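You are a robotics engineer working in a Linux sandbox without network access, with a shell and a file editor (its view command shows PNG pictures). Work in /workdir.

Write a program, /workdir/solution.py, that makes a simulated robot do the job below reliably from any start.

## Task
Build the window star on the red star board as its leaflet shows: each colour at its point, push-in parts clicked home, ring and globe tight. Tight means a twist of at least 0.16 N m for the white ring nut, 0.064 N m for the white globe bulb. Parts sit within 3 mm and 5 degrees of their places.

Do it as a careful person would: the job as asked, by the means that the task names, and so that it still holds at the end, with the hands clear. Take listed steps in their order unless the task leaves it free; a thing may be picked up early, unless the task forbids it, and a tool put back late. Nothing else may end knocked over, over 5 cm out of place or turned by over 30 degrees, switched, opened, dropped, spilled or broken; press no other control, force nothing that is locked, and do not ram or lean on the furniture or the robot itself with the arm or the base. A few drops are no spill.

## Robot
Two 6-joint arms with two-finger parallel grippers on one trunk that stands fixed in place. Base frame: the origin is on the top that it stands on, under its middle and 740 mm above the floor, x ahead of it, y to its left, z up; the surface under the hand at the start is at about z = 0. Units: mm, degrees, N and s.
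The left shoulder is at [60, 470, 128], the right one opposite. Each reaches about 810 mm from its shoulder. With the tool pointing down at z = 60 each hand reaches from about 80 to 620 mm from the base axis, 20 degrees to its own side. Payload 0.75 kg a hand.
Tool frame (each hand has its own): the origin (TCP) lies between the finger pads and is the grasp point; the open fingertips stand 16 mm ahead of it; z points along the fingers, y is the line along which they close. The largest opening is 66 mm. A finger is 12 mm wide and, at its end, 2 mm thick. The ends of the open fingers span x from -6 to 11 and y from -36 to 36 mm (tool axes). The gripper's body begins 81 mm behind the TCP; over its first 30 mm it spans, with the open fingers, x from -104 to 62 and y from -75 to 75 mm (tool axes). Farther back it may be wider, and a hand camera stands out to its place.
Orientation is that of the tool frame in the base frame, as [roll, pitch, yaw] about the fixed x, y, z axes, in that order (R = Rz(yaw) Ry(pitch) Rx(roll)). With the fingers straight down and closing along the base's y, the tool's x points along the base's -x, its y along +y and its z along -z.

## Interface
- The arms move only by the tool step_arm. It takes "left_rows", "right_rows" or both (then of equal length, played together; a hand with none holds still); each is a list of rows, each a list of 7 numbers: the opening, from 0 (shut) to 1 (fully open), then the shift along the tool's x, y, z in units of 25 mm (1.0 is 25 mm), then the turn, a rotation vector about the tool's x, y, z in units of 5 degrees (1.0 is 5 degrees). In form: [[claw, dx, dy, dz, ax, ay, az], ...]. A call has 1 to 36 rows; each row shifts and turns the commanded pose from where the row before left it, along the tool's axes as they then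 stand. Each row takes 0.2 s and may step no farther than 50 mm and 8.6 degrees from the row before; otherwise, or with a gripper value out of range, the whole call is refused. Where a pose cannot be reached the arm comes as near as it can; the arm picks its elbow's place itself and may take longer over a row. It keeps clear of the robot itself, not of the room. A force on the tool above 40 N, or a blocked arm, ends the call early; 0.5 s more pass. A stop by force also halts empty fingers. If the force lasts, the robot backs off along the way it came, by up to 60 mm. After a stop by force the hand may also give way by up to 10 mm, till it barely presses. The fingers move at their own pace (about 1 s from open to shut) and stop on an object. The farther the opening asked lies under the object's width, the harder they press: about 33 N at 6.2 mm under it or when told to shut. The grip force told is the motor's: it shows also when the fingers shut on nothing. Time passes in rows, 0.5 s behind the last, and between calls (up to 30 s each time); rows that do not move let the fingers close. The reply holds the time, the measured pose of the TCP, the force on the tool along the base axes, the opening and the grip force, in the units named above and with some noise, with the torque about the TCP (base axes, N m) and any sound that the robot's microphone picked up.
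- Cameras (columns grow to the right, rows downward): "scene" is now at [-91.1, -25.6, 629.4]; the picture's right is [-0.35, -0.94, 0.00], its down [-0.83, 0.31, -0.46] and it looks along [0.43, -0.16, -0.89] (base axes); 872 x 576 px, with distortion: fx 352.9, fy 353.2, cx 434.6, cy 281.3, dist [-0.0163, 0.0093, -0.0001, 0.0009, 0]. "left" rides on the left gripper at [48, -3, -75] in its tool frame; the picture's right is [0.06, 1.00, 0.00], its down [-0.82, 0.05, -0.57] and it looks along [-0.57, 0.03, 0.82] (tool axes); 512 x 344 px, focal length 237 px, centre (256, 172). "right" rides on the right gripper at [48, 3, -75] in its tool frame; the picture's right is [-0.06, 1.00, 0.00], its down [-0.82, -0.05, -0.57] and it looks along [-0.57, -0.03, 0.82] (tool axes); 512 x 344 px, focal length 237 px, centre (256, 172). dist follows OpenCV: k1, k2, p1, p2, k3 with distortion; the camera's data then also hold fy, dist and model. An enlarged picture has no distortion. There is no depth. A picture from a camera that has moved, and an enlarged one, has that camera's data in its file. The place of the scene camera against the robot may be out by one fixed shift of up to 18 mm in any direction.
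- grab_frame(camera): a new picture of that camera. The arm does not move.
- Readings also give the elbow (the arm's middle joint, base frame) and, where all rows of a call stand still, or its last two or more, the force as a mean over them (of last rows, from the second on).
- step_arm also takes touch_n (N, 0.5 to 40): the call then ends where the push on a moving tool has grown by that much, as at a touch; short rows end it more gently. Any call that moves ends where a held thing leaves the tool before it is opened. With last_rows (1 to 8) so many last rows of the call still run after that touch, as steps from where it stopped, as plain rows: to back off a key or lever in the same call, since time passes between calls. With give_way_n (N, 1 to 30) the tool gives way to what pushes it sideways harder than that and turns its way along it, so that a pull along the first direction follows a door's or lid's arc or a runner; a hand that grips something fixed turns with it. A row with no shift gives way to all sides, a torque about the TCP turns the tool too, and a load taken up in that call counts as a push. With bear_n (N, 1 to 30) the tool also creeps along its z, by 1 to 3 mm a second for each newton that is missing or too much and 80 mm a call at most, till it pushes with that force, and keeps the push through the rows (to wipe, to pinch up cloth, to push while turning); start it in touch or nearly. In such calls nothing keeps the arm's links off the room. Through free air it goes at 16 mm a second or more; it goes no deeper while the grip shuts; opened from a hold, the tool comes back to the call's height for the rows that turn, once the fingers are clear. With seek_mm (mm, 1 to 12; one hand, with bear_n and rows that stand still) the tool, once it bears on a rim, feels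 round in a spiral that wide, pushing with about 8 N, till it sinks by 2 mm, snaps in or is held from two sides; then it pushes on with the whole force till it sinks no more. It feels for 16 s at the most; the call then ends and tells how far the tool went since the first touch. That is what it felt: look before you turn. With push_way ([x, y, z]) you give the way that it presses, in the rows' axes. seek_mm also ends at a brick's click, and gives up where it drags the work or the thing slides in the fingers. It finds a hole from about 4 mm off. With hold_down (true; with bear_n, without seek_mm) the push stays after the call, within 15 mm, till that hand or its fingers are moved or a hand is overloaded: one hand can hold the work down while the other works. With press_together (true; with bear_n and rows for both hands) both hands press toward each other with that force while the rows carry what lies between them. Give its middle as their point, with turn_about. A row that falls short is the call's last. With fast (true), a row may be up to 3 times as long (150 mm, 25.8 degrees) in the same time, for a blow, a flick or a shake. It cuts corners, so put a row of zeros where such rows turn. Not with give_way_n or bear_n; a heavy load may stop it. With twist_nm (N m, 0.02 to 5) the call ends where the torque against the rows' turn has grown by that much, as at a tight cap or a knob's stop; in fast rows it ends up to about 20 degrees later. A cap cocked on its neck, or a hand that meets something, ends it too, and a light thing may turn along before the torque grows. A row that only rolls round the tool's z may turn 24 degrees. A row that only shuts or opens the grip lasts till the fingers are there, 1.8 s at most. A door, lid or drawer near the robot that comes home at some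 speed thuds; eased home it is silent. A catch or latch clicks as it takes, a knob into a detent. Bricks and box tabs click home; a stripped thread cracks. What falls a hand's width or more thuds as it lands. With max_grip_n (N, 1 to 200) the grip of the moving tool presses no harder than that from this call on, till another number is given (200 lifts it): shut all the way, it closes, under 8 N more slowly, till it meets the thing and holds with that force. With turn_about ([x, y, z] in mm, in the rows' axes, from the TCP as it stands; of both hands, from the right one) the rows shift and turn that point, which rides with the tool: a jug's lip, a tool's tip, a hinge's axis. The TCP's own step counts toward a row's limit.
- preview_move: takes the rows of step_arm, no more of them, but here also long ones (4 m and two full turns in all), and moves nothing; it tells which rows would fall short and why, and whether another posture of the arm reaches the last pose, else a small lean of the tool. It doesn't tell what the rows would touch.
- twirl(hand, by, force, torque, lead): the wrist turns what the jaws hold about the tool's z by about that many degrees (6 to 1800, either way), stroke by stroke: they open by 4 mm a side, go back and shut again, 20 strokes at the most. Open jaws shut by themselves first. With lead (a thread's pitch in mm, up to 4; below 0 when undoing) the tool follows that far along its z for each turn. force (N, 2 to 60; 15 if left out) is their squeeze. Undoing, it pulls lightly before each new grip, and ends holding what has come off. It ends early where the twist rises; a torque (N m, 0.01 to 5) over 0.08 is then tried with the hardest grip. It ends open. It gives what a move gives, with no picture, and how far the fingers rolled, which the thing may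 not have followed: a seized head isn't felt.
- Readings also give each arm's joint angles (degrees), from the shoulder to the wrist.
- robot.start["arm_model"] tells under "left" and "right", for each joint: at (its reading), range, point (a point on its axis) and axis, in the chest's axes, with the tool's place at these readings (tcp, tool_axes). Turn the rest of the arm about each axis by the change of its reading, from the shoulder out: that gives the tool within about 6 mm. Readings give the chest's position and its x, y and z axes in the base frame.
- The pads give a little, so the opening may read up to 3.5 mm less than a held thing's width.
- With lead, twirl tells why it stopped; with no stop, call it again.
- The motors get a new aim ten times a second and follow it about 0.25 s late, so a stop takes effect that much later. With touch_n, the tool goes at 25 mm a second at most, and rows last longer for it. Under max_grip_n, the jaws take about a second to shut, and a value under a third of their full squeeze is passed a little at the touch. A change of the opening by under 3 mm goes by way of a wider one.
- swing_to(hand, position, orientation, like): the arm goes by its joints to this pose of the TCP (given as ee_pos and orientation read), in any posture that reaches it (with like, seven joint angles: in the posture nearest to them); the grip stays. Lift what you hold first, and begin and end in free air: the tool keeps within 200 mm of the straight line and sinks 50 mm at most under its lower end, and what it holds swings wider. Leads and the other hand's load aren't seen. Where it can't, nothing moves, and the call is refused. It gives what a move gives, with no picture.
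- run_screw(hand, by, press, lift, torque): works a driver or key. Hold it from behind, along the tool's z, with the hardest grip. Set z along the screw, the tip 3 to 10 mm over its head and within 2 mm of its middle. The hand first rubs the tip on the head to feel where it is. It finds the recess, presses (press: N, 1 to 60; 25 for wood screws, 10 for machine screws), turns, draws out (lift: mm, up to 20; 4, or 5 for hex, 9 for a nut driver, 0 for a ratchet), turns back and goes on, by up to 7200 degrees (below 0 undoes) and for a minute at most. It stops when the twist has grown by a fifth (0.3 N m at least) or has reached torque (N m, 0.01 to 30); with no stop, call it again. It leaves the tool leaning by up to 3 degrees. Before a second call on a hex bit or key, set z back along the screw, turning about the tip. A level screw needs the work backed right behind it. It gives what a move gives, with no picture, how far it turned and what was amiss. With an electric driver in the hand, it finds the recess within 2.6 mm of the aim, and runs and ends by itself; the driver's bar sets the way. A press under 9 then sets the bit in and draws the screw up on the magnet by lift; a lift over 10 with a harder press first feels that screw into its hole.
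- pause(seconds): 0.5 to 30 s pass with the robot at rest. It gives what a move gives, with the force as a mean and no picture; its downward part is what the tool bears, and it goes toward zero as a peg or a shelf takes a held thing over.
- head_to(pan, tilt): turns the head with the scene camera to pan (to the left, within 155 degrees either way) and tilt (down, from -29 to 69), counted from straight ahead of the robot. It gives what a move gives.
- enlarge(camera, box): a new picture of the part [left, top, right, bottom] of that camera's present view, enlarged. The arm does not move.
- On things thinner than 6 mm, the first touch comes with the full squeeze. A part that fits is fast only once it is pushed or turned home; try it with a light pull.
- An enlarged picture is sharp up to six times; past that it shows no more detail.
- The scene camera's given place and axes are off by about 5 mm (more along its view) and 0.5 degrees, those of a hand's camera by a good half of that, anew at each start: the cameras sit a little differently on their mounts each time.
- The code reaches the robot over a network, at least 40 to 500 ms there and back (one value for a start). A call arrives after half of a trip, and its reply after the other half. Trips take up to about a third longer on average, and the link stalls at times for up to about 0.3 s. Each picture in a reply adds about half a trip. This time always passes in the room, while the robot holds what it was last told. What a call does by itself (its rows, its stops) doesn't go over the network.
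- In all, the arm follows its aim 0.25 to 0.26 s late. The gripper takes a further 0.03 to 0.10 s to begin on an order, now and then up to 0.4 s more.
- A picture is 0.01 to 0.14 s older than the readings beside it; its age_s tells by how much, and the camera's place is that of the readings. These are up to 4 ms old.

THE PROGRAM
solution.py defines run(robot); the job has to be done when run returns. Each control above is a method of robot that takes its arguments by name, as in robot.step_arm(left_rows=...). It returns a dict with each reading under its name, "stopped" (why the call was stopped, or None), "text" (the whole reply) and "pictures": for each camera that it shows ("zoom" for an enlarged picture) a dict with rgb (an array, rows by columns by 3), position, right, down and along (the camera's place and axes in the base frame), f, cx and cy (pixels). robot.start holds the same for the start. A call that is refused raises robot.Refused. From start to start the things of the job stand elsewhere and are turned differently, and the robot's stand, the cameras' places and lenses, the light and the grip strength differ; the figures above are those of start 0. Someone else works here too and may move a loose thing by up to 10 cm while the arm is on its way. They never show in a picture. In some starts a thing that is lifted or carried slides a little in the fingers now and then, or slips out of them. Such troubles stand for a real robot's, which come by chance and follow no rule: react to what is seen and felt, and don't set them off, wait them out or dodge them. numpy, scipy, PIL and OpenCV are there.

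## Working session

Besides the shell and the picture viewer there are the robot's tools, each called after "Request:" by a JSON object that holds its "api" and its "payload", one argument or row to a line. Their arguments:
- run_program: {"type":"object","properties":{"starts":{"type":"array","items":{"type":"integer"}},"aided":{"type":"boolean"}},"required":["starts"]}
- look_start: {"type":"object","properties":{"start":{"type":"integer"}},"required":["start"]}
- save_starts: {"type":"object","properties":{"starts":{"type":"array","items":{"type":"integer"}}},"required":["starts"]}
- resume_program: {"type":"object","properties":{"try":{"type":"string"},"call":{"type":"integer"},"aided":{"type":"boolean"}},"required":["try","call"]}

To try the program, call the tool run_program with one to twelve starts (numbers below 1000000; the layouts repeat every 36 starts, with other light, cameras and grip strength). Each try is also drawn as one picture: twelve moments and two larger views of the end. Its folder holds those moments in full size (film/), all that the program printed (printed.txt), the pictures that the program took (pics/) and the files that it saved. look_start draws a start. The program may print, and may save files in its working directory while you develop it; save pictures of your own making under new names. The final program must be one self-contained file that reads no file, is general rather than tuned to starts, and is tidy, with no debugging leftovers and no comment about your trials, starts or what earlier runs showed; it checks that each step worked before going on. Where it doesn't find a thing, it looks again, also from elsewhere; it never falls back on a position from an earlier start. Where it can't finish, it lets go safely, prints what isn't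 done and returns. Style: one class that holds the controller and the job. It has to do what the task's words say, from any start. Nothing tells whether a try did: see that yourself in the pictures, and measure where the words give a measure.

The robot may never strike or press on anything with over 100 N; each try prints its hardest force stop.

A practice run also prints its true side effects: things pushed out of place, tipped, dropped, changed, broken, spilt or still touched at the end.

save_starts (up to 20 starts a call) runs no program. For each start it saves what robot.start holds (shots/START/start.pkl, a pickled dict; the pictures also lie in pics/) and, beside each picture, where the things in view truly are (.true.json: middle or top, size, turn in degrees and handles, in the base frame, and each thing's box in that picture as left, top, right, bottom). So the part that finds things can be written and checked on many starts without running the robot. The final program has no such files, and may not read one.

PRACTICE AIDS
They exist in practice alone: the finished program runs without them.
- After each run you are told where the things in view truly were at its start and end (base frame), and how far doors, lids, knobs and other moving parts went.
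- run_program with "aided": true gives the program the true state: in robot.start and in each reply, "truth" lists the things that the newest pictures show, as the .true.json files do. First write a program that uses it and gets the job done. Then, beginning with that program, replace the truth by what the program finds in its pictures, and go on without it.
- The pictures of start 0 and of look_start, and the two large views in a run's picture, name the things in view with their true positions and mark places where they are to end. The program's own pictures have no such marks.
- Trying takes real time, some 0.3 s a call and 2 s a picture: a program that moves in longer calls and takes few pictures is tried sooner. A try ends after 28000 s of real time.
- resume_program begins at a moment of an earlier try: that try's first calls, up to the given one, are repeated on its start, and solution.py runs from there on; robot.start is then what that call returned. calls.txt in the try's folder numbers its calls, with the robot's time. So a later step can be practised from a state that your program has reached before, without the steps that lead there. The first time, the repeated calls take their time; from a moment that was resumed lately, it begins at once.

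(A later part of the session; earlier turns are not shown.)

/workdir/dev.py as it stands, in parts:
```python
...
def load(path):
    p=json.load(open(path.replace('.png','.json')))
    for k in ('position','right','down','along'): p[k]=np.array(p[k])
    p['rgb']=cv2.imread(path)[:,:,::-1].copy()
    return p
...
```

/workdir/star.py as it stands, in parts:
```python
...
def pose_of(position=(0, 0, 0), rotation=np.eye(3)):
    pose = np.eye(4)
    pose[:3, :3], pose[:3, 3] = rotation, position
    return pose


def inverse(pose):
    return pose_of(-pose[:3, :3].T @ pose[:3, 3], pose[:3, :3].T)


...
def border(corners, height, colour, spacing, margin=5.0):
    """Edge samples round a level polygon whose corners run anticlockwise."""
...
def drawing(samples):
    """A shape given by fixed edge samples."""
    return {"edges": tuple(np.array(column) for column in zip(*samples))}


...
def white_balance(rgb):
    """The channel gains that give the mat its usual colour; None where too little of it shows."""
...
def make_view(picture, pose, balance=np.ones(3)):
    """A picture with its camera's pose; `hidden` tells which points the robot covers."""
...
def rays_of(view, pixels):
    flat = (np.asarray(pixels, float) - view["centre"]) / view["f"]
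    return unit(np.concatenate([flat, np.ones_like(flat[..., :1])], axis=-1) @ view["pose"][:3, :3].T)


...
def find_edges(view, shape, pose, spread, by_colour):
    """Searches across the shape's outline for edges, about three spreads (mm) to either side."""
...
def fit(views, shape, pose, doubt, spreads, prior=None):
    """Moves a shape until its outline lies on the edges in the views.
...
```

View /workdir/tmp/a.png

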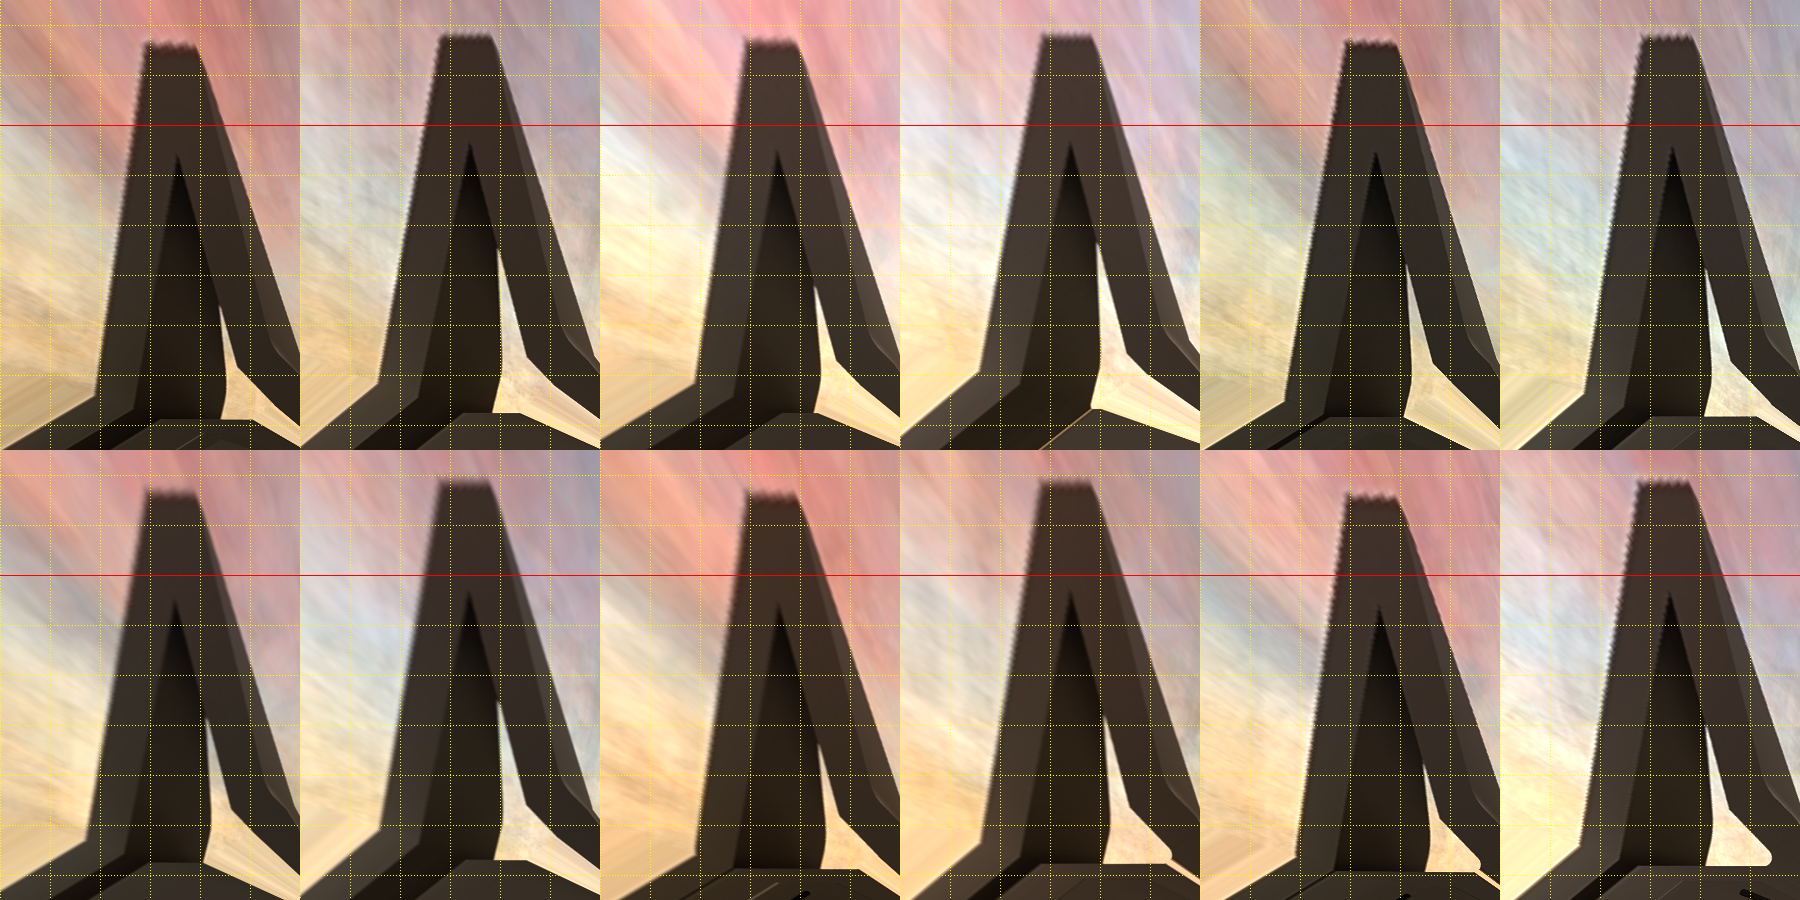

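```bash
cd /workdir; cat > tmp/x.py <<'E'
import sys; sys.path[:0]=['/workdir','/workdir/exp']
from dev import *
import star as S
from scipy.optimize import least_squares
out=pickle.load(open('tmp/fit1.pkl','rb'))
for s in out:
    A=[];b=[]
    for o in out[s]:
        r=o['r']; R=Rot.from_euler('xyz',r['right_orientation'],degrees=True).as_matrix()
        A.append(np.c_[R,np.eye(3)]); b.append(o['p']['position']-r['right_ee_pos'])
    A=np.vstack(A); b=np.concatenate(b); x=np.linalg.lstsq(A,b)[0]; 
    d=pickle.load(open(f'shots/{s}/start.pkl','rb')); R=Rot.from_euler('xyz',d['right_orientation'],degrees=True).as_matrix()
    print(s,x,(A@x-b).reshape(-1,3).std(0),d['pictures']['right']['position']-d['right_ee_pos']-R@x[:3]-x[3:])
for s in range(18):
    d=pickle.load(open(f'shots/{s}/start.pkl','rb')); print(s,*[Rot.from_euler('xyz',d[h+'_orientation'],degrees=True).as_matrix().T@(d['pictures'][h]['position']-d[h+'_ee_pos']) for h in ('right','left')])
B=S.pose_of([372.5,-85,2])
MATD=S.drawing(S.border(S.MAT,9,'mat',4))
for s in (0,2,6):
    fs=sorted(glob.glob(f'runs/005_start{s}/pics/*_right.png'))[1:]; E=[]
    for f,o in zip(fs,out[s]):
        p=load(f); wb=S.white_balance(p['rgb']); v=S.make_view(p,S.pose_of(o['t'],o['R']),np.ones(3) if wb is None else wb)
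        r=S.fit([v],S.BOARD,B,[5,5,5,2,2,2],[1,1,.5,.5]); v['pose']=B@S.inverse(r['pose'])@v['pose']
        e=S.find_edges(v,MATD,B,1,False)
        if e is None: continue
        w=e['quality']/(1+(e['places']/3)**2); b=(np.arange(len(w)),w.argmax(1)); ok=w[b]>.5
        E+=[np.r_[v['pose'][:3,3]-[372.5,-85,23],d] for d in S.rays_of(v,e['pixels']+e['across']*e['places'][b][:,None])[ok]]
    E=np.array(E)
    def at(z): return E[:,:3]+E[:,3:]*((z-E[:,2])/E[:,5])[:,None]
    for x0 in (-135,160):
        k=(abs(at(-12)[:,0]-x0)<6)&(abs(at(-12)[:,1])<120)
        r=least_squares(lambda x:at(x[1])[k,0]-x[0],[x0,-12],loss='cauchy',f_scale=.4); print(s,k.sum(),r.x,np.median(abs(r.fun)))
E
python3 tmp/x.py
```

```text
0 [ 47.67   2.71 -75.53   0.19  -0.96  -0.84] [0.67 0.4  0.33] [-0.04  0.18  0.41]
1 [ 47.58   2.81 -75.67  -1.39   0.74  -1.18] [0.64 0.48 0.32] [ 0.01 -0.26 -0.31]
2 [ 47.64   2.8  -75.51  -1.    -0.45  -0.8 ] [0.53 0.37 0.38] [ 0.01 -0.03 -0.01]
5 [ 47.67   2.81 -75.48   0.71   1.38  -1.02] [0.54 0.38 0.38] [-0.46  0.07  0.14]
6 [ 47.6    2.83 -75.48   0.69   1.09  -0.81] [0.48 0.26 0.29] [-0.17 -0.22 -0.08]
11 [ 47.64   2.79 -75.49  -0.1   -1.06  -0.9 ] [0.58 0.41 0.41] [-0.38  0.02  0.32]
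0 [ 47.51   1.93 -75.1 ] [ 47.25  -3.15 -74.9 ]
1 [ 48.93   3.31 -74.16] [ 47.98  -3.47 -74.72]
2 [ 48.61   2.32 -74.67] [ 47.52  -3.41 -74.61]
3 [ 48.97   2.96 -74.46] [ 47.85  -3.49 -74.5 ]
4 [ 47.24   3.67 -74.7 ] [ 47.94  -2.62 -75.  ]
5 [ 47.4    4.26 -74.62] [ 47.97  -2.58 -74.68]
6 [ 47.07   3.7  -74.61] [ 47.94  -2.3  -74.79]
7 [ 48.04   2.2  -74.66] [ 47.24  -3.03 -74.91]
8 [ 48.4    3.96 -74.6 ] [ 48.18  -2.87 -74.81]
9 [ 49.68   3.49 -73.98] [ 47.95  -3.47 -75.  ]
10 [ 47.9    1.35 -74.48] [ 47.09  -3.48 -74.63]
11 [ 48.11   1.76 -74.89] [ 47.24  -3.2  -74.61]
12 [ 47.81   3.77 -74.78] [ 46.74  -2.78 -73.14]
13 [ 46.68   1.83 -74.89] [ 47.05  -2.65 -74.91]
14 [ 48.79   2.56 -74.37] [ 47.2   -3.43 -75.13]
15 [ 47.91   1.87 -74.58] [ 47.14  -3.23 -74.7 ]
16 [ 47.74   4.29 -74.4 ] [ 47.93  -2.55 -74.2 ]
17 [ 48.81   3.23 -74.74] [ 47.77  -2.95 -74.82]
0 1209 [-135.93  -11.66] 0.3315023046692147
0 1481 [161.27 -12.55] 0.7324175940140663
2 1409 [-135.93  -11.64] 0.3842982761636904
2 1568 [161.26 -12.63] 0.69311237643889
6 1277 [-135.9   -11.57] 0.3215594601367968
6 1415 [161.68 -12.77] 0.8726313859406787
```

```bash
cd /workdir && ls && wc -l src/*.py exp/*.py dev.py && cat mk.sh
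```

```text
dev.py
exp
mk.sh
pics
runs
shots
solution.py
src
star.py
start0
tmp
  140 src/a_head.py
   96 src/b_shapes.py
   68 src/c_kit.py
  132 src/d_fit.py
   43 exp/base.py
   47 exp/cal1.py
   29 exp/e1.py
   67 exp/fit1.py
   19 exp/geo1.py
   27 exp/geo2.py
    9 exp/kin.py
   43 dev.py
  720 total
#!/bin/bash
cd /workdir; cat src/*.py > star.py; if [ -n "$1" ]; then cat star.py "$@" > solution.py; fi
```

```bash
cd /workdir && cat src/a_head.py src/b_shapes.py src/c_kit.py src/d_fit.py
```

```text
"""Builds the window star on the red star board.

The head camera finds the board and the parts. Each arm is then calibrated against the board with
its hand camera. Every part is looked at before it is gripped, measured in the fingers, set on its
place and looked at again. Lengths are in mm, angles in degrees, poses are 4 x 4 matrices.
"""
import itertools
import math

import cv2
import numpy as np
from scipy.ndimage import gaussian_filter1d

cv2.setNumThreads(1)

X, Y, Z = np.eye(3)

# ---------------------------------------------------------------- poses


def unit(vector):
    vector = np.asarray(vector, float)
    return vector / (np.linalg.norm(vector, axis=-1, keepdims=True) + 1e-12)


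def turn(vector):
    """The rotation matrix of a rotation vector."""
    return cv2.Rodrigues(np.radians(np.asarray(vector, float)))[0]


def turn_of(rotation):
    """The rotation vector of a rotation matrix."""
    return np.degrees(cv2.Rodrigues(np.ascontiguousarray(rotation[:3, :3]))[0].ravel())


def pose_of(position=(0, 0, 0), rotation=np.eye(3)):
    pose = np.eye(4)
    pose[:3, :3], pose[:3, 3] = rotation, position
    return pose


def inverse(pose):
    return pose_of(-pose[:3, :3].T @ pose[:3, 3], pose[:3, :3].T)


def carry(pose, points):
    return np.asarray(points, float) @ pose[:3, :3].T + pose[:3, 3]


def shifted(pose, shift):
    return pose_of(pose[:3, 3] + shift, pose[:3, :3])


def moved(pose, step):
    """The pose shifted by step[:3] and turned about its own origin by step[3:], in outer axes."""
    return pose_of(pose[:3, 3] + step[:3], turn(step[3:]) @ pose[:3, :3])


def step_between(start, end):
    return np.r_[end[:3, 3] - start[:3, 3], turn_of(end[:3, :3] @ start[:3, :3].T)]


def angle_between(first, second):
    return math.degrees(math.acos(np.clip(unit(first) @ unit(second), -1, 1)))


def lean(first, second):
    """The smallest rotation that takes one direction to another."""
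    axis = np.cross(first, second)
    if np.linalg.norm(axis) < 1e-9:
        axis = np.cross(first, X if abs(first[0]) < 0.9 else Y)
    return turn(unit(axis) * angle_between(first, second))


def heading(degrees):
    return np.array([math.cos(math.radians(degrees)), math.sin(math.radians(degrees)), 0.0])


def bearing(vector):
    return math.degrees(math.atan2(vector[1], vector[0]))


def wrapped(degrees, period=360):
    return (degrees + period / 2) % period - period / 2


# ---------------------------------------------------------------- arms

SIDE = {"right": 1, "left": -1}
DOWN = np.diag([-1.0, 1.0, -1.0])


def arm_geometry(start, hand):
    """Link lengths and joint ranges, taken from the robot's own model."""
    model = start["arm_model"][hand]
    points = np.array(model["point"]) + np.round(start["chest position"])
    shoulder, elbow, wrist = points[1], points[3], points[5]
    outward = heading(SIDE[hand] * model["at"][0])
    upper = elbow - shoulder
    return {
        "side": SIDE[hand],
        "shoulder": shoulder,
        "upper": np.linalg.norm(upper),
        "crook": math.degrees(math.atan2(upper @ outward, upper[2])) - model["at"][1],
        "fore": np.linalg.norm(wrist - elbow),
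        "hand": np.linalg.norm(np.array(model["tcp"]) - model["point"][5]),
        "range": np.delete(np.array(model["range"]), 2, axis=0),
    }


def forward(arm, joints):
    """The tool's pose at these joint angles."""
    waist = turn(Z * arm["side"] * joints[0])
    elbow = arm["shoulder"] + waist @ turn(Y * (joints[1] + arm["crook"])) @ Z * arm["upper"]
    fore = waist @ turn(Y * (joints[1] + joints[2]))
    tool = fore @ turn(Z * arm["side"] * joints[3]) @ turn(Y * joints[4]) @ turn(Z * arm["side"] * joints[5])
    return pose_of(elbow + fore[:, 2] * arm["fore"] + tool[:, 2] * arm["hand"], tool)


def backward(arm, tool):
    """The joint angles, elbow up, for a pose of the tool; None beyond the arm's length."""
    wrist = tool[:3, 3] - tool[:3, 2] * arm["hand"] - arm["shoulder"]
    out, upper, fore = math.hypot(wrist[0], wrist[1]), arm["upper"], arm["fore"]
    cosine = (out ** 2 + wrist[2] ** 2 - upper ** 2 - fore ** 2) / (2 * upper * fore)
    if abs(cosine) >= 1:
        return None
    bend = math.acos(cosine)
    rise = math.atan2(out, wrist[2]) - math.atan2(fore * math.sin(bend), upper + fore * cosine)
    waist = bearing(wrist)
    rest = (turn(Z * waist) @ turn(Y * math.degrees(rise + bend))).T @ tool[:3, :3]
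    return np.array([
        arm["side"] * waist,
        math.degrees(rise) - arm["crook"],
        math.degrees(bend) + arm["crook"],
        arm["side"] * bearing(rest[:, 2]),
        math.degrees(math.acos(np.clip(rest[2, 2], -1, 1))),
        arm["side"] * math.degrees(math.atan2(rest[2, 1], -rest[2, 0])),
    ])


# ---------------------------------------------------------------- shapes


def lathe(profile, paint, centre, spacing=2.0):
    """A solid of revolution about z.

    profile runs anticlockwise round its cross-section as (radius, height); paint lists
    (up to this height, colour). The shape's origin lies at the height `centre`.
    """
    corners = np.array(profile, float) - [0, centre]
    sides = np.roll(corners, -1, axis=0) - corners
    normals = unit(np.c_[sides[:, 1], -sides[:, 0]])
    flanks, rims = [], []
    for index, (corner, side, normal) in enumerate(zip(corners, sides, normals)):
        count = max(1, round(np.linalg.norm(side) / spacing))
        if abs(normal[0]) > 0.05 and corner[0] + side[0] / 2 > 0:
            flanks += [[*(corner + side * (k + 0.5) / count), *normal] for k in range(count)]
        if corner[0] > 1 and normal @ normals[index - 1] < 0.8:
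            count = int(np.clip(math.tau * corner[0] / spacing, 16, 48))
            rims += [[*corner, *unit(normal + normals[index - 1]), math.tau * k / count] for k in range(count)]
    section = np.zeros((640, 320), np.uint8)
    both_halves = [np.round((corners * [way, 1] + [32, 64]) * 5).astype(np.int32) for way in (1, -1)]
    for half in both_halves:
        cv2.fillPoly(section, [half], 1)
    return {
        "corners": corners,
        "flanks": np.array(flanks),
        "rims": np.array(rims),
        "section": cv2.erode(section, np.ones((3, 3)))[:, 160:].astype(bool),
        "paint": [(top - centre, colour) for top, colour in paint],
        "low": corners[:, 1].min(),
        "high": corners[:, 1].max(),
        "radius": corners[:, 0].max(),
    }


def lathe_outline(shape, eye):
    """The edges of a solid of revolution that an eye sees: points, tangents, normals, colours."""
    radius, height, out, up = shape["flanks"].T
    cosine = (out * radius - up * (eye[2] - height)) / (out * max(math.hypot(eye[0], eye[1]), 1e-6))
    grazed = np.abs(cosine) < 0.98
    flanks, spread = shape["flanks"][grazed], np.arccos(cosine[grazed])
    towards = math.atan2(eye[1], eye[0])
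    radius, height, out, up, angle = np.r_[np.c_[flanks, towards + spread], np.c_[flanks, towards - spread],
                                           shape["rims"]].T
    radial = np.c_[np.cos(angle), np.sin(angle), 0 * angle]
    points = radial * radius[:, None] + Z * height[:, None]
    normals = radial * out[:, None] + Z * up[:, None]
    rays = unit(eye - points)
    tangents = np.cross(Z, radial)
    tangents[:2 * len(flanks)] = np.cross(normals, rays)[:2 * len(flanks)]
    steps = np.r_[0.6:6:0.6, 6:60:1.5]
    probes = (points + 0.25 * normals)[:, None] + rays[:, None] * np.r_[steps, -steps][None, :, None]
    solid = shape["section"][np.clip((probes[..., 2] + 64) * 5 + 0.5, 0, 639).astype(int),
                             np.clip(np.hypot(probes[..., 0], probes[..., 1]) * 5 + 0.5, 0, 159).astype(int)]
    seen = ~solid[:, :len(steps)].any(axis=1)
    tops, names = zip(*shape["paint"])
    colours = np.array(names, "U8")[np.minimum(np.searchsorted(tops, height), len(tops) - 1)]
    colours[solid[:, len(steps):].any(axis=1)] = "inner"
    return points[seen], tangents[seen], normals[seen], colours[seen]


def border(corners, height, colour, spacing, margin=5.0):
    """Edge samples round a level polygon whose corners run anticlockwise."""
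    corners = np.c_[np.array(corners, float)[:, :2], np.full(len(corners), height)]
    samples = []
    for start, end in zip(corners, np.roll(corners, -1, axis=0)):
        length, along = np.linalg.norm(end - start), unit(end - start)
        for distance in np.linspace(margin, length - margin, max(2, int(length / spacing))):
            samples.append((start + along * distance, along, np.cross(along, Z), colour))
    return samples


def ring(centre, radius, colour, count, outward=1):
    """Edge samples round a level circle; the colour lies against the outward direction."""
    rays = [heading(360 * k / count) for k in range(count)]
    return [(centre + ray * radius, np.cross(Z, ray), ray * outward, colour) for ray in rays]


def drawing(samples):
    """A shape given by fixed edge samples."""
    return {"edges": tuple(np.array(column) for column in zip(*samples))}


def outline(shape, eye):
    return shape["edges"] if "edges" in shape else lathe_outline(shape, eye)


def star_corners(outer, inner):
    return [heading(36 * k) * (inner if k % 2 else outer) for k in range(10)]


def box_corners(left, right, near, far):
    return [(near, right), (far, right), (far, left), (near, left)]


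# ---------------------------------------------------------------- the kit
# The board's frame has its origin on the table under the centre pin and its x towards the hanger.

MAT_TOP = 11.0
BOARD_TOP = 21.0
MAT = box_corners(430, -450, -135, 160)
PINS = [heading(72 * k) * 72 for k in range(5)]
BOARD = drawing(border(star_corners(125, 62), BOARD_TOP, "board", 4))
BOARD_AND_MAT = drawing(border(star_corners(125, 62), BOARD_TOP, "board", 4) + border(MAT, MAT_TOP, "mat", 12))
BULB_COLOURS = ("yellow", "red", "blue", "orange", "purple")


def arc(radius, height, first, last, count):
    return [(radius * math.cos(a), height + radius * math.sin(a)) for a in np.radians(np.linspace(first, last, count))]


SHAPES = {
    "sleeve": lathe([(4.5, 0), (11, 0), (11, 16), (8, 16), (8, 39), (7, 40), (4.5, 40), (3.5, 39), (3.5, 1)],
                    [(40, "green")], 20),
    "holder": lathe([(7, 0), (18, 0), (18, 16), (13, 16), (13, 32), (14, 32), (14, 48.5), (12.5, 50), (7, 50)],
                    [(50, "white")], 25),
    "nut": lathe([(14, 0), (22, 0), (22, 12), (14, 12)], [(12, "white")], 6),
    "globe": lathe([(0, 0), (4, 0), (6, 2), *arc(20, 40, -72, 90, 25)], [(20.5, "any"), (60, "white")], 30),
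    "cup": lathe([(9, 0), (12, 0), (18.5, 6), (18.5, 14), (17, 14), (17, 7), (9, 1.5)], [(14, "any")], 7),
    "fuse": lathe([(0, 0), (3.2, 0), (3.2, 6), (2.9, 6), (2.9, 26), (3.2, 26), (3.2, 32), (0, 32)], [(32, "any")], 16),
    **{colour: lathe([(0, 0), (3.3, 0), (3.3, 12), (7, 12), (7, 22), (6, 22), (8, 26), (9.1, 30), (9.2, 34),
                      (8.6, 39), (7, 44), (4.8, 49), (2, 53.3), (0, 54)], [(22.5, "green"), (54, colour)], 27)
       for colour in BULB_COLOURS},
}


def ramp(value, zero, one):
    return np.clip((value - zero) / (one - zero), 0, 1)


def colour_map(view, colour):
    """How much each pixel looks like a colour, from 0 to 1."""
    maps = view["maps"]
    if "chroma" not in maps:
        logs = np.log(cv2.GaussianBlur(view["rgb"], (0, 0), 0.8) + 4)
        maps["chroma"] = logs[..., 0] - logs[..., 1], logs[..., 2] - logs[..., 1], np.exp(logs.max(axis=2))
    if colour not in maps:
        red, blue, light = maps["chroma"]
        maps[colour] = {
            "mat": lambda: ramp(blue - red, 0.02, 0.22) * ramp(abs(red + blue + 0.07), 0.3, 0.15) * ramp(light, 35, 80),
            "board": lambda: ramp(red + blue, 0.02, 0.25) * ramp(blue, 0.3, 0.15) * ramp(light, 30, 110),
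            "gold": lambda: ramp(blue + 1.3 * red, -0.3, -0.6) * ramp(red, 0.05, 0.15) * ramp(light, 25, 70),
            "green": lambda: ramp(red + 0.5 * blue, -0.17, -0.35) * ramp(red, 0.22, 0.1) * ramp(blue, 0.12, 0.0),
            "white": lambda: ramp(red - blue, -0.12, 0.05) * ramp(red - blue, 0.75, 0.5) * ramp(light, 50, 75)
            * ramp(red + blue, 0.2, 0.08),
            "yellow": lambda: ramp(blue + 1.3 * red, -0.4, -0.9) * ramp(red, 0.1, 0.18) * ramp(red, 0.58, 0.48),
            "orange": lambda: ramp(red, 0.52, 0.68) * ramp(red, 1.2, 1.0) * ramp(blue, -0.5, -0.9),
            "red": lambda: ramp(red, 0.85, 1.2) * ramp(blue, -1.3, -1.0) * ramp(blue, 0.45, 0.25),
            "blue": lambda: ramp(blue, 0.22, 0.45) * ramp(red, 0.2, 0.0),
            "purple": lambda: ramp(blue, 0.15, 0.4) * ramp(red, 0.05, 0.3),
        }[colour]().astype(np.float32)
    return maps[colour]


def white_balance(rgb):
    """The channel gains that give the mat its usual colour; None where too little of it shows."""
    red, green, blue = cv2.split(cv2.GaussianBlur(rgb, (0, 0), 1).astype(np.float32) + 4)
    mat = (blue > 1.15 * red) & (green > 1.05 * red) & (blue > green) & (blue < 1.45 * green) & (green > 40)
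    if mat.sum() < 3000:
        return None
    return np.array([78, 96, 109]) / np.median(rgb[mat], axis=0)


# ---------------------------------------------------------------- pictures


def picture_pose(picture):
    axes = np.array([picture["right"], picture["down"], picture["along"]], float).T
    left, _, right = np.linalg.svd(axes)
    return pose_of(picture["position"], left @ right)


def make_view(picture, pose, balance=np.ones(3)):
    """A picture with its camera's pose; `hidden` tells which points the robot covers."""
    return {
        "rgb": picture["rgb"].astype(np.float32) * np.asarray(balance, np.float32),
        "pose": pose,
        "f": picture["f"],
        "centre": np.array([picture["cx"], picture["cy"]]) - 0.5,
        "maps": {},
        "hidden": None,
    }


def project(view, points):
    seen = (np.asarray(points, float) - view["pose"][:3, 3]) @ view["pose"][:3, :3]
    return seen[..., :2] / np.maximum(seen[..., 2:], 1.0) * view["f"] + view["centre"]


def rays_of(view, pixels):
    flat = (np.asarray(pixels, float) - view["centre"]) / view["f"]
    return unit(np.concatenate([flat, np.ones_like(flat[..., :1])], axis=-1) @ view["pose"][:3, :3].T)


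def on_level(view, pixels, height):
    rays, eye = rays_of(view, pixels), view["pose"][:3, 3]
    return eye + rays * (height - eye[2]) / np.minimum(rays[..., 2:], -1e-3)


def in_picture(view, pixels, margin=3):
    rows, columns = view["rgb"].shape[:2]
    return (pixels >= margin).all(axis=-1) & (pixels <= [columns - 1 - margin, rows - 1 - margin]).all(axis=-1)


def sample(image, pixels):
    """The image's values at a row or a grid of pixels."""
    grid = np.asarray(pixels, np.float32)
    values = cv2.remap(image, grid if grid.ndim == 3 else grid[None], None, cv2.INTER_LINEAR,
                       borderMode=cv2.BORDER_REPLICATE)
    return values if grid.ndim == 3 else values[0]


def find_edges(view, shape, pose, spread, by_colour):
    """Searches across the shape's outline for edges, about three spreads (mm) to either side."""
    eye = view["pose"][:3, 3]
    points, tangents, normals, colours = outline(shape, carry(inverse(pose), eye))
    points, tangents, normals = carry(pose, points), tangents @ pose[:3, :3].T, normals @ pose[:3, :3].T
    keep = in_picture(view, project(view, points)) & ((points - eye) @ view["pose"][:3, 2] > 20)
    if view["hidden"] is not None and keep.any():
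        keep[keep] = ~view["hidden"](points[keep])
    if keep.sum() < 3:
        return None
    points, tangents, normals, colours = points[keep], tangents[keep], normals[keep], colours[keep]
    pixels = project(view, points)
    along = unit(project(view, points + 0.1 * tangents) - pixels)
    across = np.c_[-along[:, 1], along[:, 0]]
    across[((project(view, points + 0.1 * normals) - pixels) * across).sum(axis=1) < 0] *= -1

    seen = (points - eye) @ view["pose"][:3, :3]
    scale = view["f"] / seen[:, 2]
    gain = np.c_[across, -(across * seen[:, :2]).sum(axis=1) / seen[:, 2]] @ view["pose"][:3, :3].T * scale[:, None]
    jacobian = np.c_[gain, np.radians(np.cross(points - pose[:3, 3], gain))]

    width = max(spread * np.median(scale), 1.0)
    offsets = np.linspace(-1, 1, 41) * (3 * width + 4)
    pitch = offsets[1] - offsets[0]
    grid = pixels[:, None] + across[:, None] * offsets[None, :, None]
    blur = max(0.8 / pitch, 0.8)
    strip = sum(sample(view["rgb"], grid + along[:, None] * shift) for shift in (-1.2, 0, 1.2)) / 3
    slope = gaussian_filter1d(strip, blur, axis=1, order=1) * blur
    strength = np.linalg.norm(slope, axis=2) / (12 + 0.15 * strip.mean(axis=(1, 2)))[:, None]
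    for colour in set(colours) - {"inner", "any"}:
        chosen = colours == colour
        shade = sample(colour_map(view, colour), grid[chosen])
        if by_colour:
            strength[chosen] = -5 * blur * gaussian_filter1d(shade, blur, axis=1, order=1)
        else:
            drop = -2.5 * 3 * blur * gaussian_filter1d(shade, 3 * blur, axis=1, order=1)
            strength[chosen] *= np.clip(0.3 + 2 * drop, 0.3, 1)
    strength = np.maximum(strength - 0.06, 0) * in_picture(view, grid, 1)

    before, peak, after = strength[:, :-2], strength[:, 1:-1], strength[:, 2:]
    is_peak = (peak > before) & (peak >= after)
    places = offsets[1:-1] + pitch * 0.5 * (before - after) / np.minimum(before - 2 * peak + after, -1e-6) * is_peak
    power = peak ** 2 * is_peak
    quality = power / (power + 0.02 + 0.25 * power.max(axis=1, keepdims=True))
    return {"jacobian": jacobian, "places": places, "quality": quality, "width": width, "colours": colours,
            "pixels": pixels, "across": across, "scale": scale}


def fit(views, shape, pose, doubt, spreads, prior=None):
    """Moves a shape until its outline lies on the edges in the views.

    doubt holds the standard deviations of the prior pose (shift, turn), spreads the falling
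    search widths in mm. The result holds the pose, its information matrix, and the share and
    number of outline points that found an edge.
    """
    prior = pose if prior is None else prior
    stiffness = np.diag(np.asarray(doubt, float) ** -2) if np.ndim(doubt) == 1 else doubt
    information, matched, outer = np.zeros((6, 6)), np.zeros(1), np.ones(1, bool)
    for stage, spread in enumerate(spreads):
        found = [find_edges(view, shape, pose, spread, stage < len(spreads) - 2) for view in views]
        found = [edges for edges in found if edges is not None]
        if not found:
            return {"pose": pose, "information": np.zeros((6, 6)), "share": 0.0, "outer": 0.0, "count": 0.0}
        step = np.zeros(6)
        for narrowing in (1.0, 0.8, 0.6, 0.5):
            information, pull, matched = np.zeros((6, 6)), -stiffness @ step_between(prior, pose), []
            for edges in found:
                jacobian, width = edges["jacobian"], max(edges["width"] * narrowing, 0.7)
                misses = edges["places"] - (jacobian @ step)[:, None]
                weights = edges["quality"] / (1 + 0.5 * (misses / width) ** 2) ** 2
                best = np.arange(len(weights)), weights.argmax(axis=1)
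                weight = weights[best] / width ** 2
                information += jacobian.T @ (jacobian * weight[:, None])
                pull += jacobian.T @ (weight * edges["places"][best])
                matched.append(np.minimum(weights[best] / 0.6, 1))
            step = np.linalg.solve(information + stiffness, pull)
        pose = moved(pose, step)
        matched = np.concatenate(matched)
        outer = np.concatenate([edges["colours"] != "inner" for edges in found])
    return {"pose": pose, "information": information, "share": matched.mean(), "count": matched.sum(),
            "outer": matched[outer].sum() / max(outer.sum(), 1)}
```

```bash
cd /workdir && cat dev.py exp/base.py exp/e1.py exp/geo2.py
```

```text
import json, pickle, numpy as np, cv2, glob, os
from scipy.spatial.transform import Rotation as Rot
np.set_printoptions(precision=2, suppress=True, linewidth=170)
def load(path):
    p=json.load(open(path.replace('.png','.json')))
    for k in ('position','right','down','along'): p[k]=np.array(p[k])
    p['rgb']=cv2.imread(path)[:,:,::-1].copy()
    return p
def camR(p): return np.array([p['right'],p['down'],p['along']]).T
def onplane(p,uv,z):
    uv=np.atleast_2d(uv).astype(float)
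    d=np.c_[(uv[:,0]-p['cx'])/p['f'],(uv[:,1]-p['cy'])/p.get('fy',p['f']),np.ones(len(uv))]@camR(p).T
    return p['position']+d*((z-p['position'][2])/d[:,2])[:,None]
def proj(p,X):
    c=(np.atleast_2d(X)-p['position'])@camR(p)
    return np.c_[c[:,0]/c[:,2]*p['f']+p['cx'],c[:,1]/c[:,2]*p.get('fy',p['f'])+p['cy']]
def save(name,rgb): cv2.imwrite(f'/workdir/tmp/{name}.png',np.ascontiguousarray(rgb[:,:,::-1]) if rgb.ndim==3 else rgb)
def grid(ims,cols,w=None):
    if w: ims=[cv2.resize(i,(w,int(i.shape[0]*w/i.shape[1])),interpolation=cv2.INTER_AREA) for i in ims]
    h=max(i.shape[0] for i in ims); ww=max(i.shape[1] for i in ims)
    out=np.zeros((h*((len(ims)+cols-1)//cols),ww*cols,3),np.uint8)
    for k,i in enumerate(ims):
        if i.ndim==2: i=np.dstack([i]*3)
        out[k//cols*h:k//cols*h+i.shape[0],k%cols*ww:k%cols*ww+i.shape[1]]=i
    return out
def overlay(view,items,zoom=1,box=None):
    import star as S
    im=np.clip(view['rgb'],0,255).astype(np.uint8); o=np.zeros(2)
    if box is not None:
        c=np.round(S.project(view,box[0])).astype(int); h=int(box[1]*view['f']/np.linalg.norm(view['pose'][:3,3]-box[0]))
        im=cv2.copyMakeBorder(im,2000,2000,2000,2000,0)[c[1]-h+2000:c[1]+h+2000,c[0]-h+2000:c[0]+h+2000]; o=c-h; zoom=box[2]/(2*h)
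        if im.shape[0]!=2*h or im.shape[1]!=2*h: return np.zeros((box[2],box[2],3),np.uint8)
    im=cv2.resize(im,None,fx=zoom,fy=zoom,interpolation=cv2.INTER_CUBIC)
    for it in items:
        sh,pose=it[:2]; col=it[2] if len(it)>2 else (255,0,255)
        P,T,N,C=S.outline(sh,S.carry(S.inverse(pose),view['pose'][:3,3])); P=S.carry(pose,P)
        if view.get('hidden') is not None: k=~view['hidden'](P); P=P[k]; C=C[k]
        for uv,c in zip((S.project(view,P)-o+.5)*zoom-.5,C):
            if abs(uv).max()<5000: cv2.circle(im,tuple(int(v*16) for v in uv),14,(0,255,255) if c=='inner' else col,-1,cv2.LINE_AA,4)
    return im
def kindof(name):
    w=name.split()
    return {'globe':'globe','push-in':w[0]}.get(w[1],w[-1])
import pickle, time
import numpy as np
from scipy.spatial.transform import Rotation as Rot
np.set_printoptions(precision=1, suppress=True, linewidth=170)
def Rz(a): return Rot.from_euler('z',a,degrees=True).as_matrix()
def Ry(a): return Rot.from_euler('y',a,degrees=True).as_matrix()
def Rx(a): return Rot.from_euler('x',a,degrees=True).as_matrix()
DOWN=np.diag([-1.,1,-1])
class B:
    def __init__(s,robot):
        s.robot=robot; s.r=robot.start; s.log=[('start',{},s.strip(robot.start))]; s.open={'left':1,'right':1}; s.t0=time.time()
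        s.cmd={h:s.pose(h) for h in ('left','right')}
    def strip(s,r):
        d={k:v for k,v in r.items() if k!='pictures'}
        d['pictures']={c:{k:v for k,v in p.items() if k!='rgb'} for c,p in r.get('pictures',{}).items()}
        return d
    def call(s,name,**k):
        r=getattr(s.robot,name)(**k); s.log.append((name,k,s.strip(r)))
        if 'clock' in r: s.r=r
        return r
    def pose(s,h): return np.array(s.r[h+'_ee_pos']), Rot.from_euler('xyz',s.r[h+'_orientation'],degrees=True).as_matrix()
    def show(s,tag,h='right'):
        r=s.r
        extra={k:v for k,v in r.items() if not k.startswith(('left_','right_','chest','head','right joints','left joints')) and k not in('text','clock','truth','pictures') and v is not None}
        print(tag,'t',r['clock'],r[h+'_ee_pos'],r[h+'_orientation'],'F',r[h+'_wrist_force'],r[h+'_moment'],'w',r[h+'_gripper_width'],r[h+'_finger_force'],extra,'wall',round(time.time()-s.t0))
    def go(s,h,p,R=None,speed=40,frm='cmd',hold=0,**k):
        p0,R0=s.cmd[h] if frm=='cmd' else s.pose(h)
        if R is None: R=R0
        p=np.array(p,float); w=Rot.from_matrix(R0.T@R).as_rotvec(degrees=True)
        n=int(max(1,np.ceil(np.linalg.norm(p-p0)/speed),np.ceil(np.linalg.norm(w)/8)))
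        rows=[]
        for i in range(n):
            Ri=R0@Rot.from_rotvec(w*i/n,degrees=True).as_matrix()
            rows.append([s.open[h]]+list(Ri.T@(p-p0)/n/25)+list(w/n/5))
        rows+=[[s.open[h],0,0,0,0,0,0]]*hold
        rows=[[float(v) for v in r] for r in rows]
        for i in range(0,len(rows),36):
            r=s.call('step_arm',**{h+'_rows':rows[i:i+36]},**k)
            if r['stopped']: break
        s.cmd[h]=(p,R) if not r['stopped'] else s.pose(h)
        s.log[-1][2]['cmd']=(p,R)
        return r
    def save(s): pickle.dump(s.log,open('log.pkl','wb'))
def run(robot):
    b=B(robot); rng=np.random.default_rng(1)
    if b.pose('left')[0][1]<300: b.go('left',[300,420,300],DOWN)
    h='right'
    b.go(h,[250,-500,330],DOWN)
    b.call('head_to',pan=-15,tilt=52)
    p=b.call('grab_frame',camera='scene')['pictures']['scene']
    def zoom(X,z):
        c=(np.array(X)-p['position'])@np.array([p['right'],p['down'],p['along']]).T
        u,v=c[0]/c[2]*p['f']+p['cx'],c[1]/c[2]*p['f']+p['cy']; w=436/z; hh=288/z
        b.call('enlarge',camera='scene',box=[int(u-w),int(v-hh),int(u+w),int(v+hh)])
    zoom([372,-85,20],1100/p['f']); zoom([390,210,20],1100/p['f']); zoom([620,-330,120],1500/p['f'])
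    for X in ([450,-330,20],[450,-500,20],[280,-300,20],[280,-500,20]): zoom(X,1700/p['f'])
    b.go(h,[300,-300,200],DOWN)
    for i in range(36):
        yaw=-100+i*7
        R=Rot.from_rotvec(rng.uniform(-10,10,3)*[1,1,0],degrees=True).as_matrix()@Rz(yaw)@DOWN
        pos=np.array([350,-110,105])+rng.uniform(-1,1,3)*[30,30,15]+Rz(yaw)@[-15,0,0]
        b.go(h,pos,R); b.show(i)
        b.call('grab_frame',camera=h)
    for i in range(16):
        # look at the board from afar
        pos=np.array([rng.uniform(200,480),rng.uniform(-480,-250),rng.uniform(120,170)]) if i<12 else np.array([rng.uniform(180,220),rng.uniform(-150,0),rng.uniform(110,140)])
        d=np.array([372,-85,20])-pos
        yaw=np.degrees(np.arctan2(d[1],d[0])); tilt=np.degrees(np.arctan2(np.hypot(d[0],d[1])+60,-d[2]+60))
        R=Rz(yaw)@Ry(-min(max(tilt-15,0),40))@DOWN
        b.go(h,pos,R); b.show(i)
        b.call('grab_frame',camera=h)
    b.save()
import sys; sys.path[:0]=['/workdir']
from dev import *
import star as S
def scene(s):
    fs=sorted(glob.glob(f'runs/005_start{s}/pics/*_zoom.png')); del fs[2]
    ps=[load(f) for f in fs]; V=[S.make_view(p,S.picture_pose(p),S.white_balance(p['rgb'])) for p in ps]
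    m=S.colour_map(V[0],'board')>.5; n,l,st,c=cv2.connectedComponentsWithStats(cv2.morphologyEx(m.astype(np.uint8),cv2.MORPH_CLOSE,np.ones((9,9)))); c=S.on_level(V[0],c[1+st[1:,4].argmax()],21)
    r=S.fit(V[:1],S.BOARD,S.pose_of(c-[0,0,21]),[20,20,20,1,1,3],[6,4,2,1,1])
    r=S.fit(V,S.BOARD_AND_MAT,r['pose'],[20,20,20,1,1,3],[4,2,1,1,.6,.6])
    print(s,r['pose'][:3,3],S.turn_of(r['pose']),r['share'])
    fix=S.pose_of([372.5,-85,0])@S.inverse(r['pose'])
    for v in V: v['pose']=fix@v['pose']
    return V,pickle.load(open(f'runs/005_start{s}/log.pkl','rb'))[0][2]['truth']
if __name__=='__main__':
  ims=[]
  for s in (0,1,2,5,6,11):
    V,truth=scene(s); E=[]
    for t in truth:
        k=kindof(t['name'])
        if k not in S.SHAPES or t['tilt'] or k=='fuse': continue
        vs=[v for v in V[2:] if S.in_picture(v,S.project(v,t['centre']),60)][:1]
        if not vs: continue
        r=S.fit(vs,S.SHAPES[k],S.pose_of(t['centre']),[5,5,.01,.01,.01,.01],[3,2,1,.5,.5])
        E.append(f"{k} {(r['pose'][:2,3]-t['centre'][:2]).round(1)} {r['share']:.2f}")
        if s in (2,5) and k not in [a for a,b,c in ims if c==s] and k not in ('red',): ims.append((k,overlay(vs[0],[(S.SHAPES[k],r['pose'])],box=(t['centre'],34,290)),s))
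    print('  ','; '.join(E))
  save('a',grid([b for a,b,c in ims],6))
```

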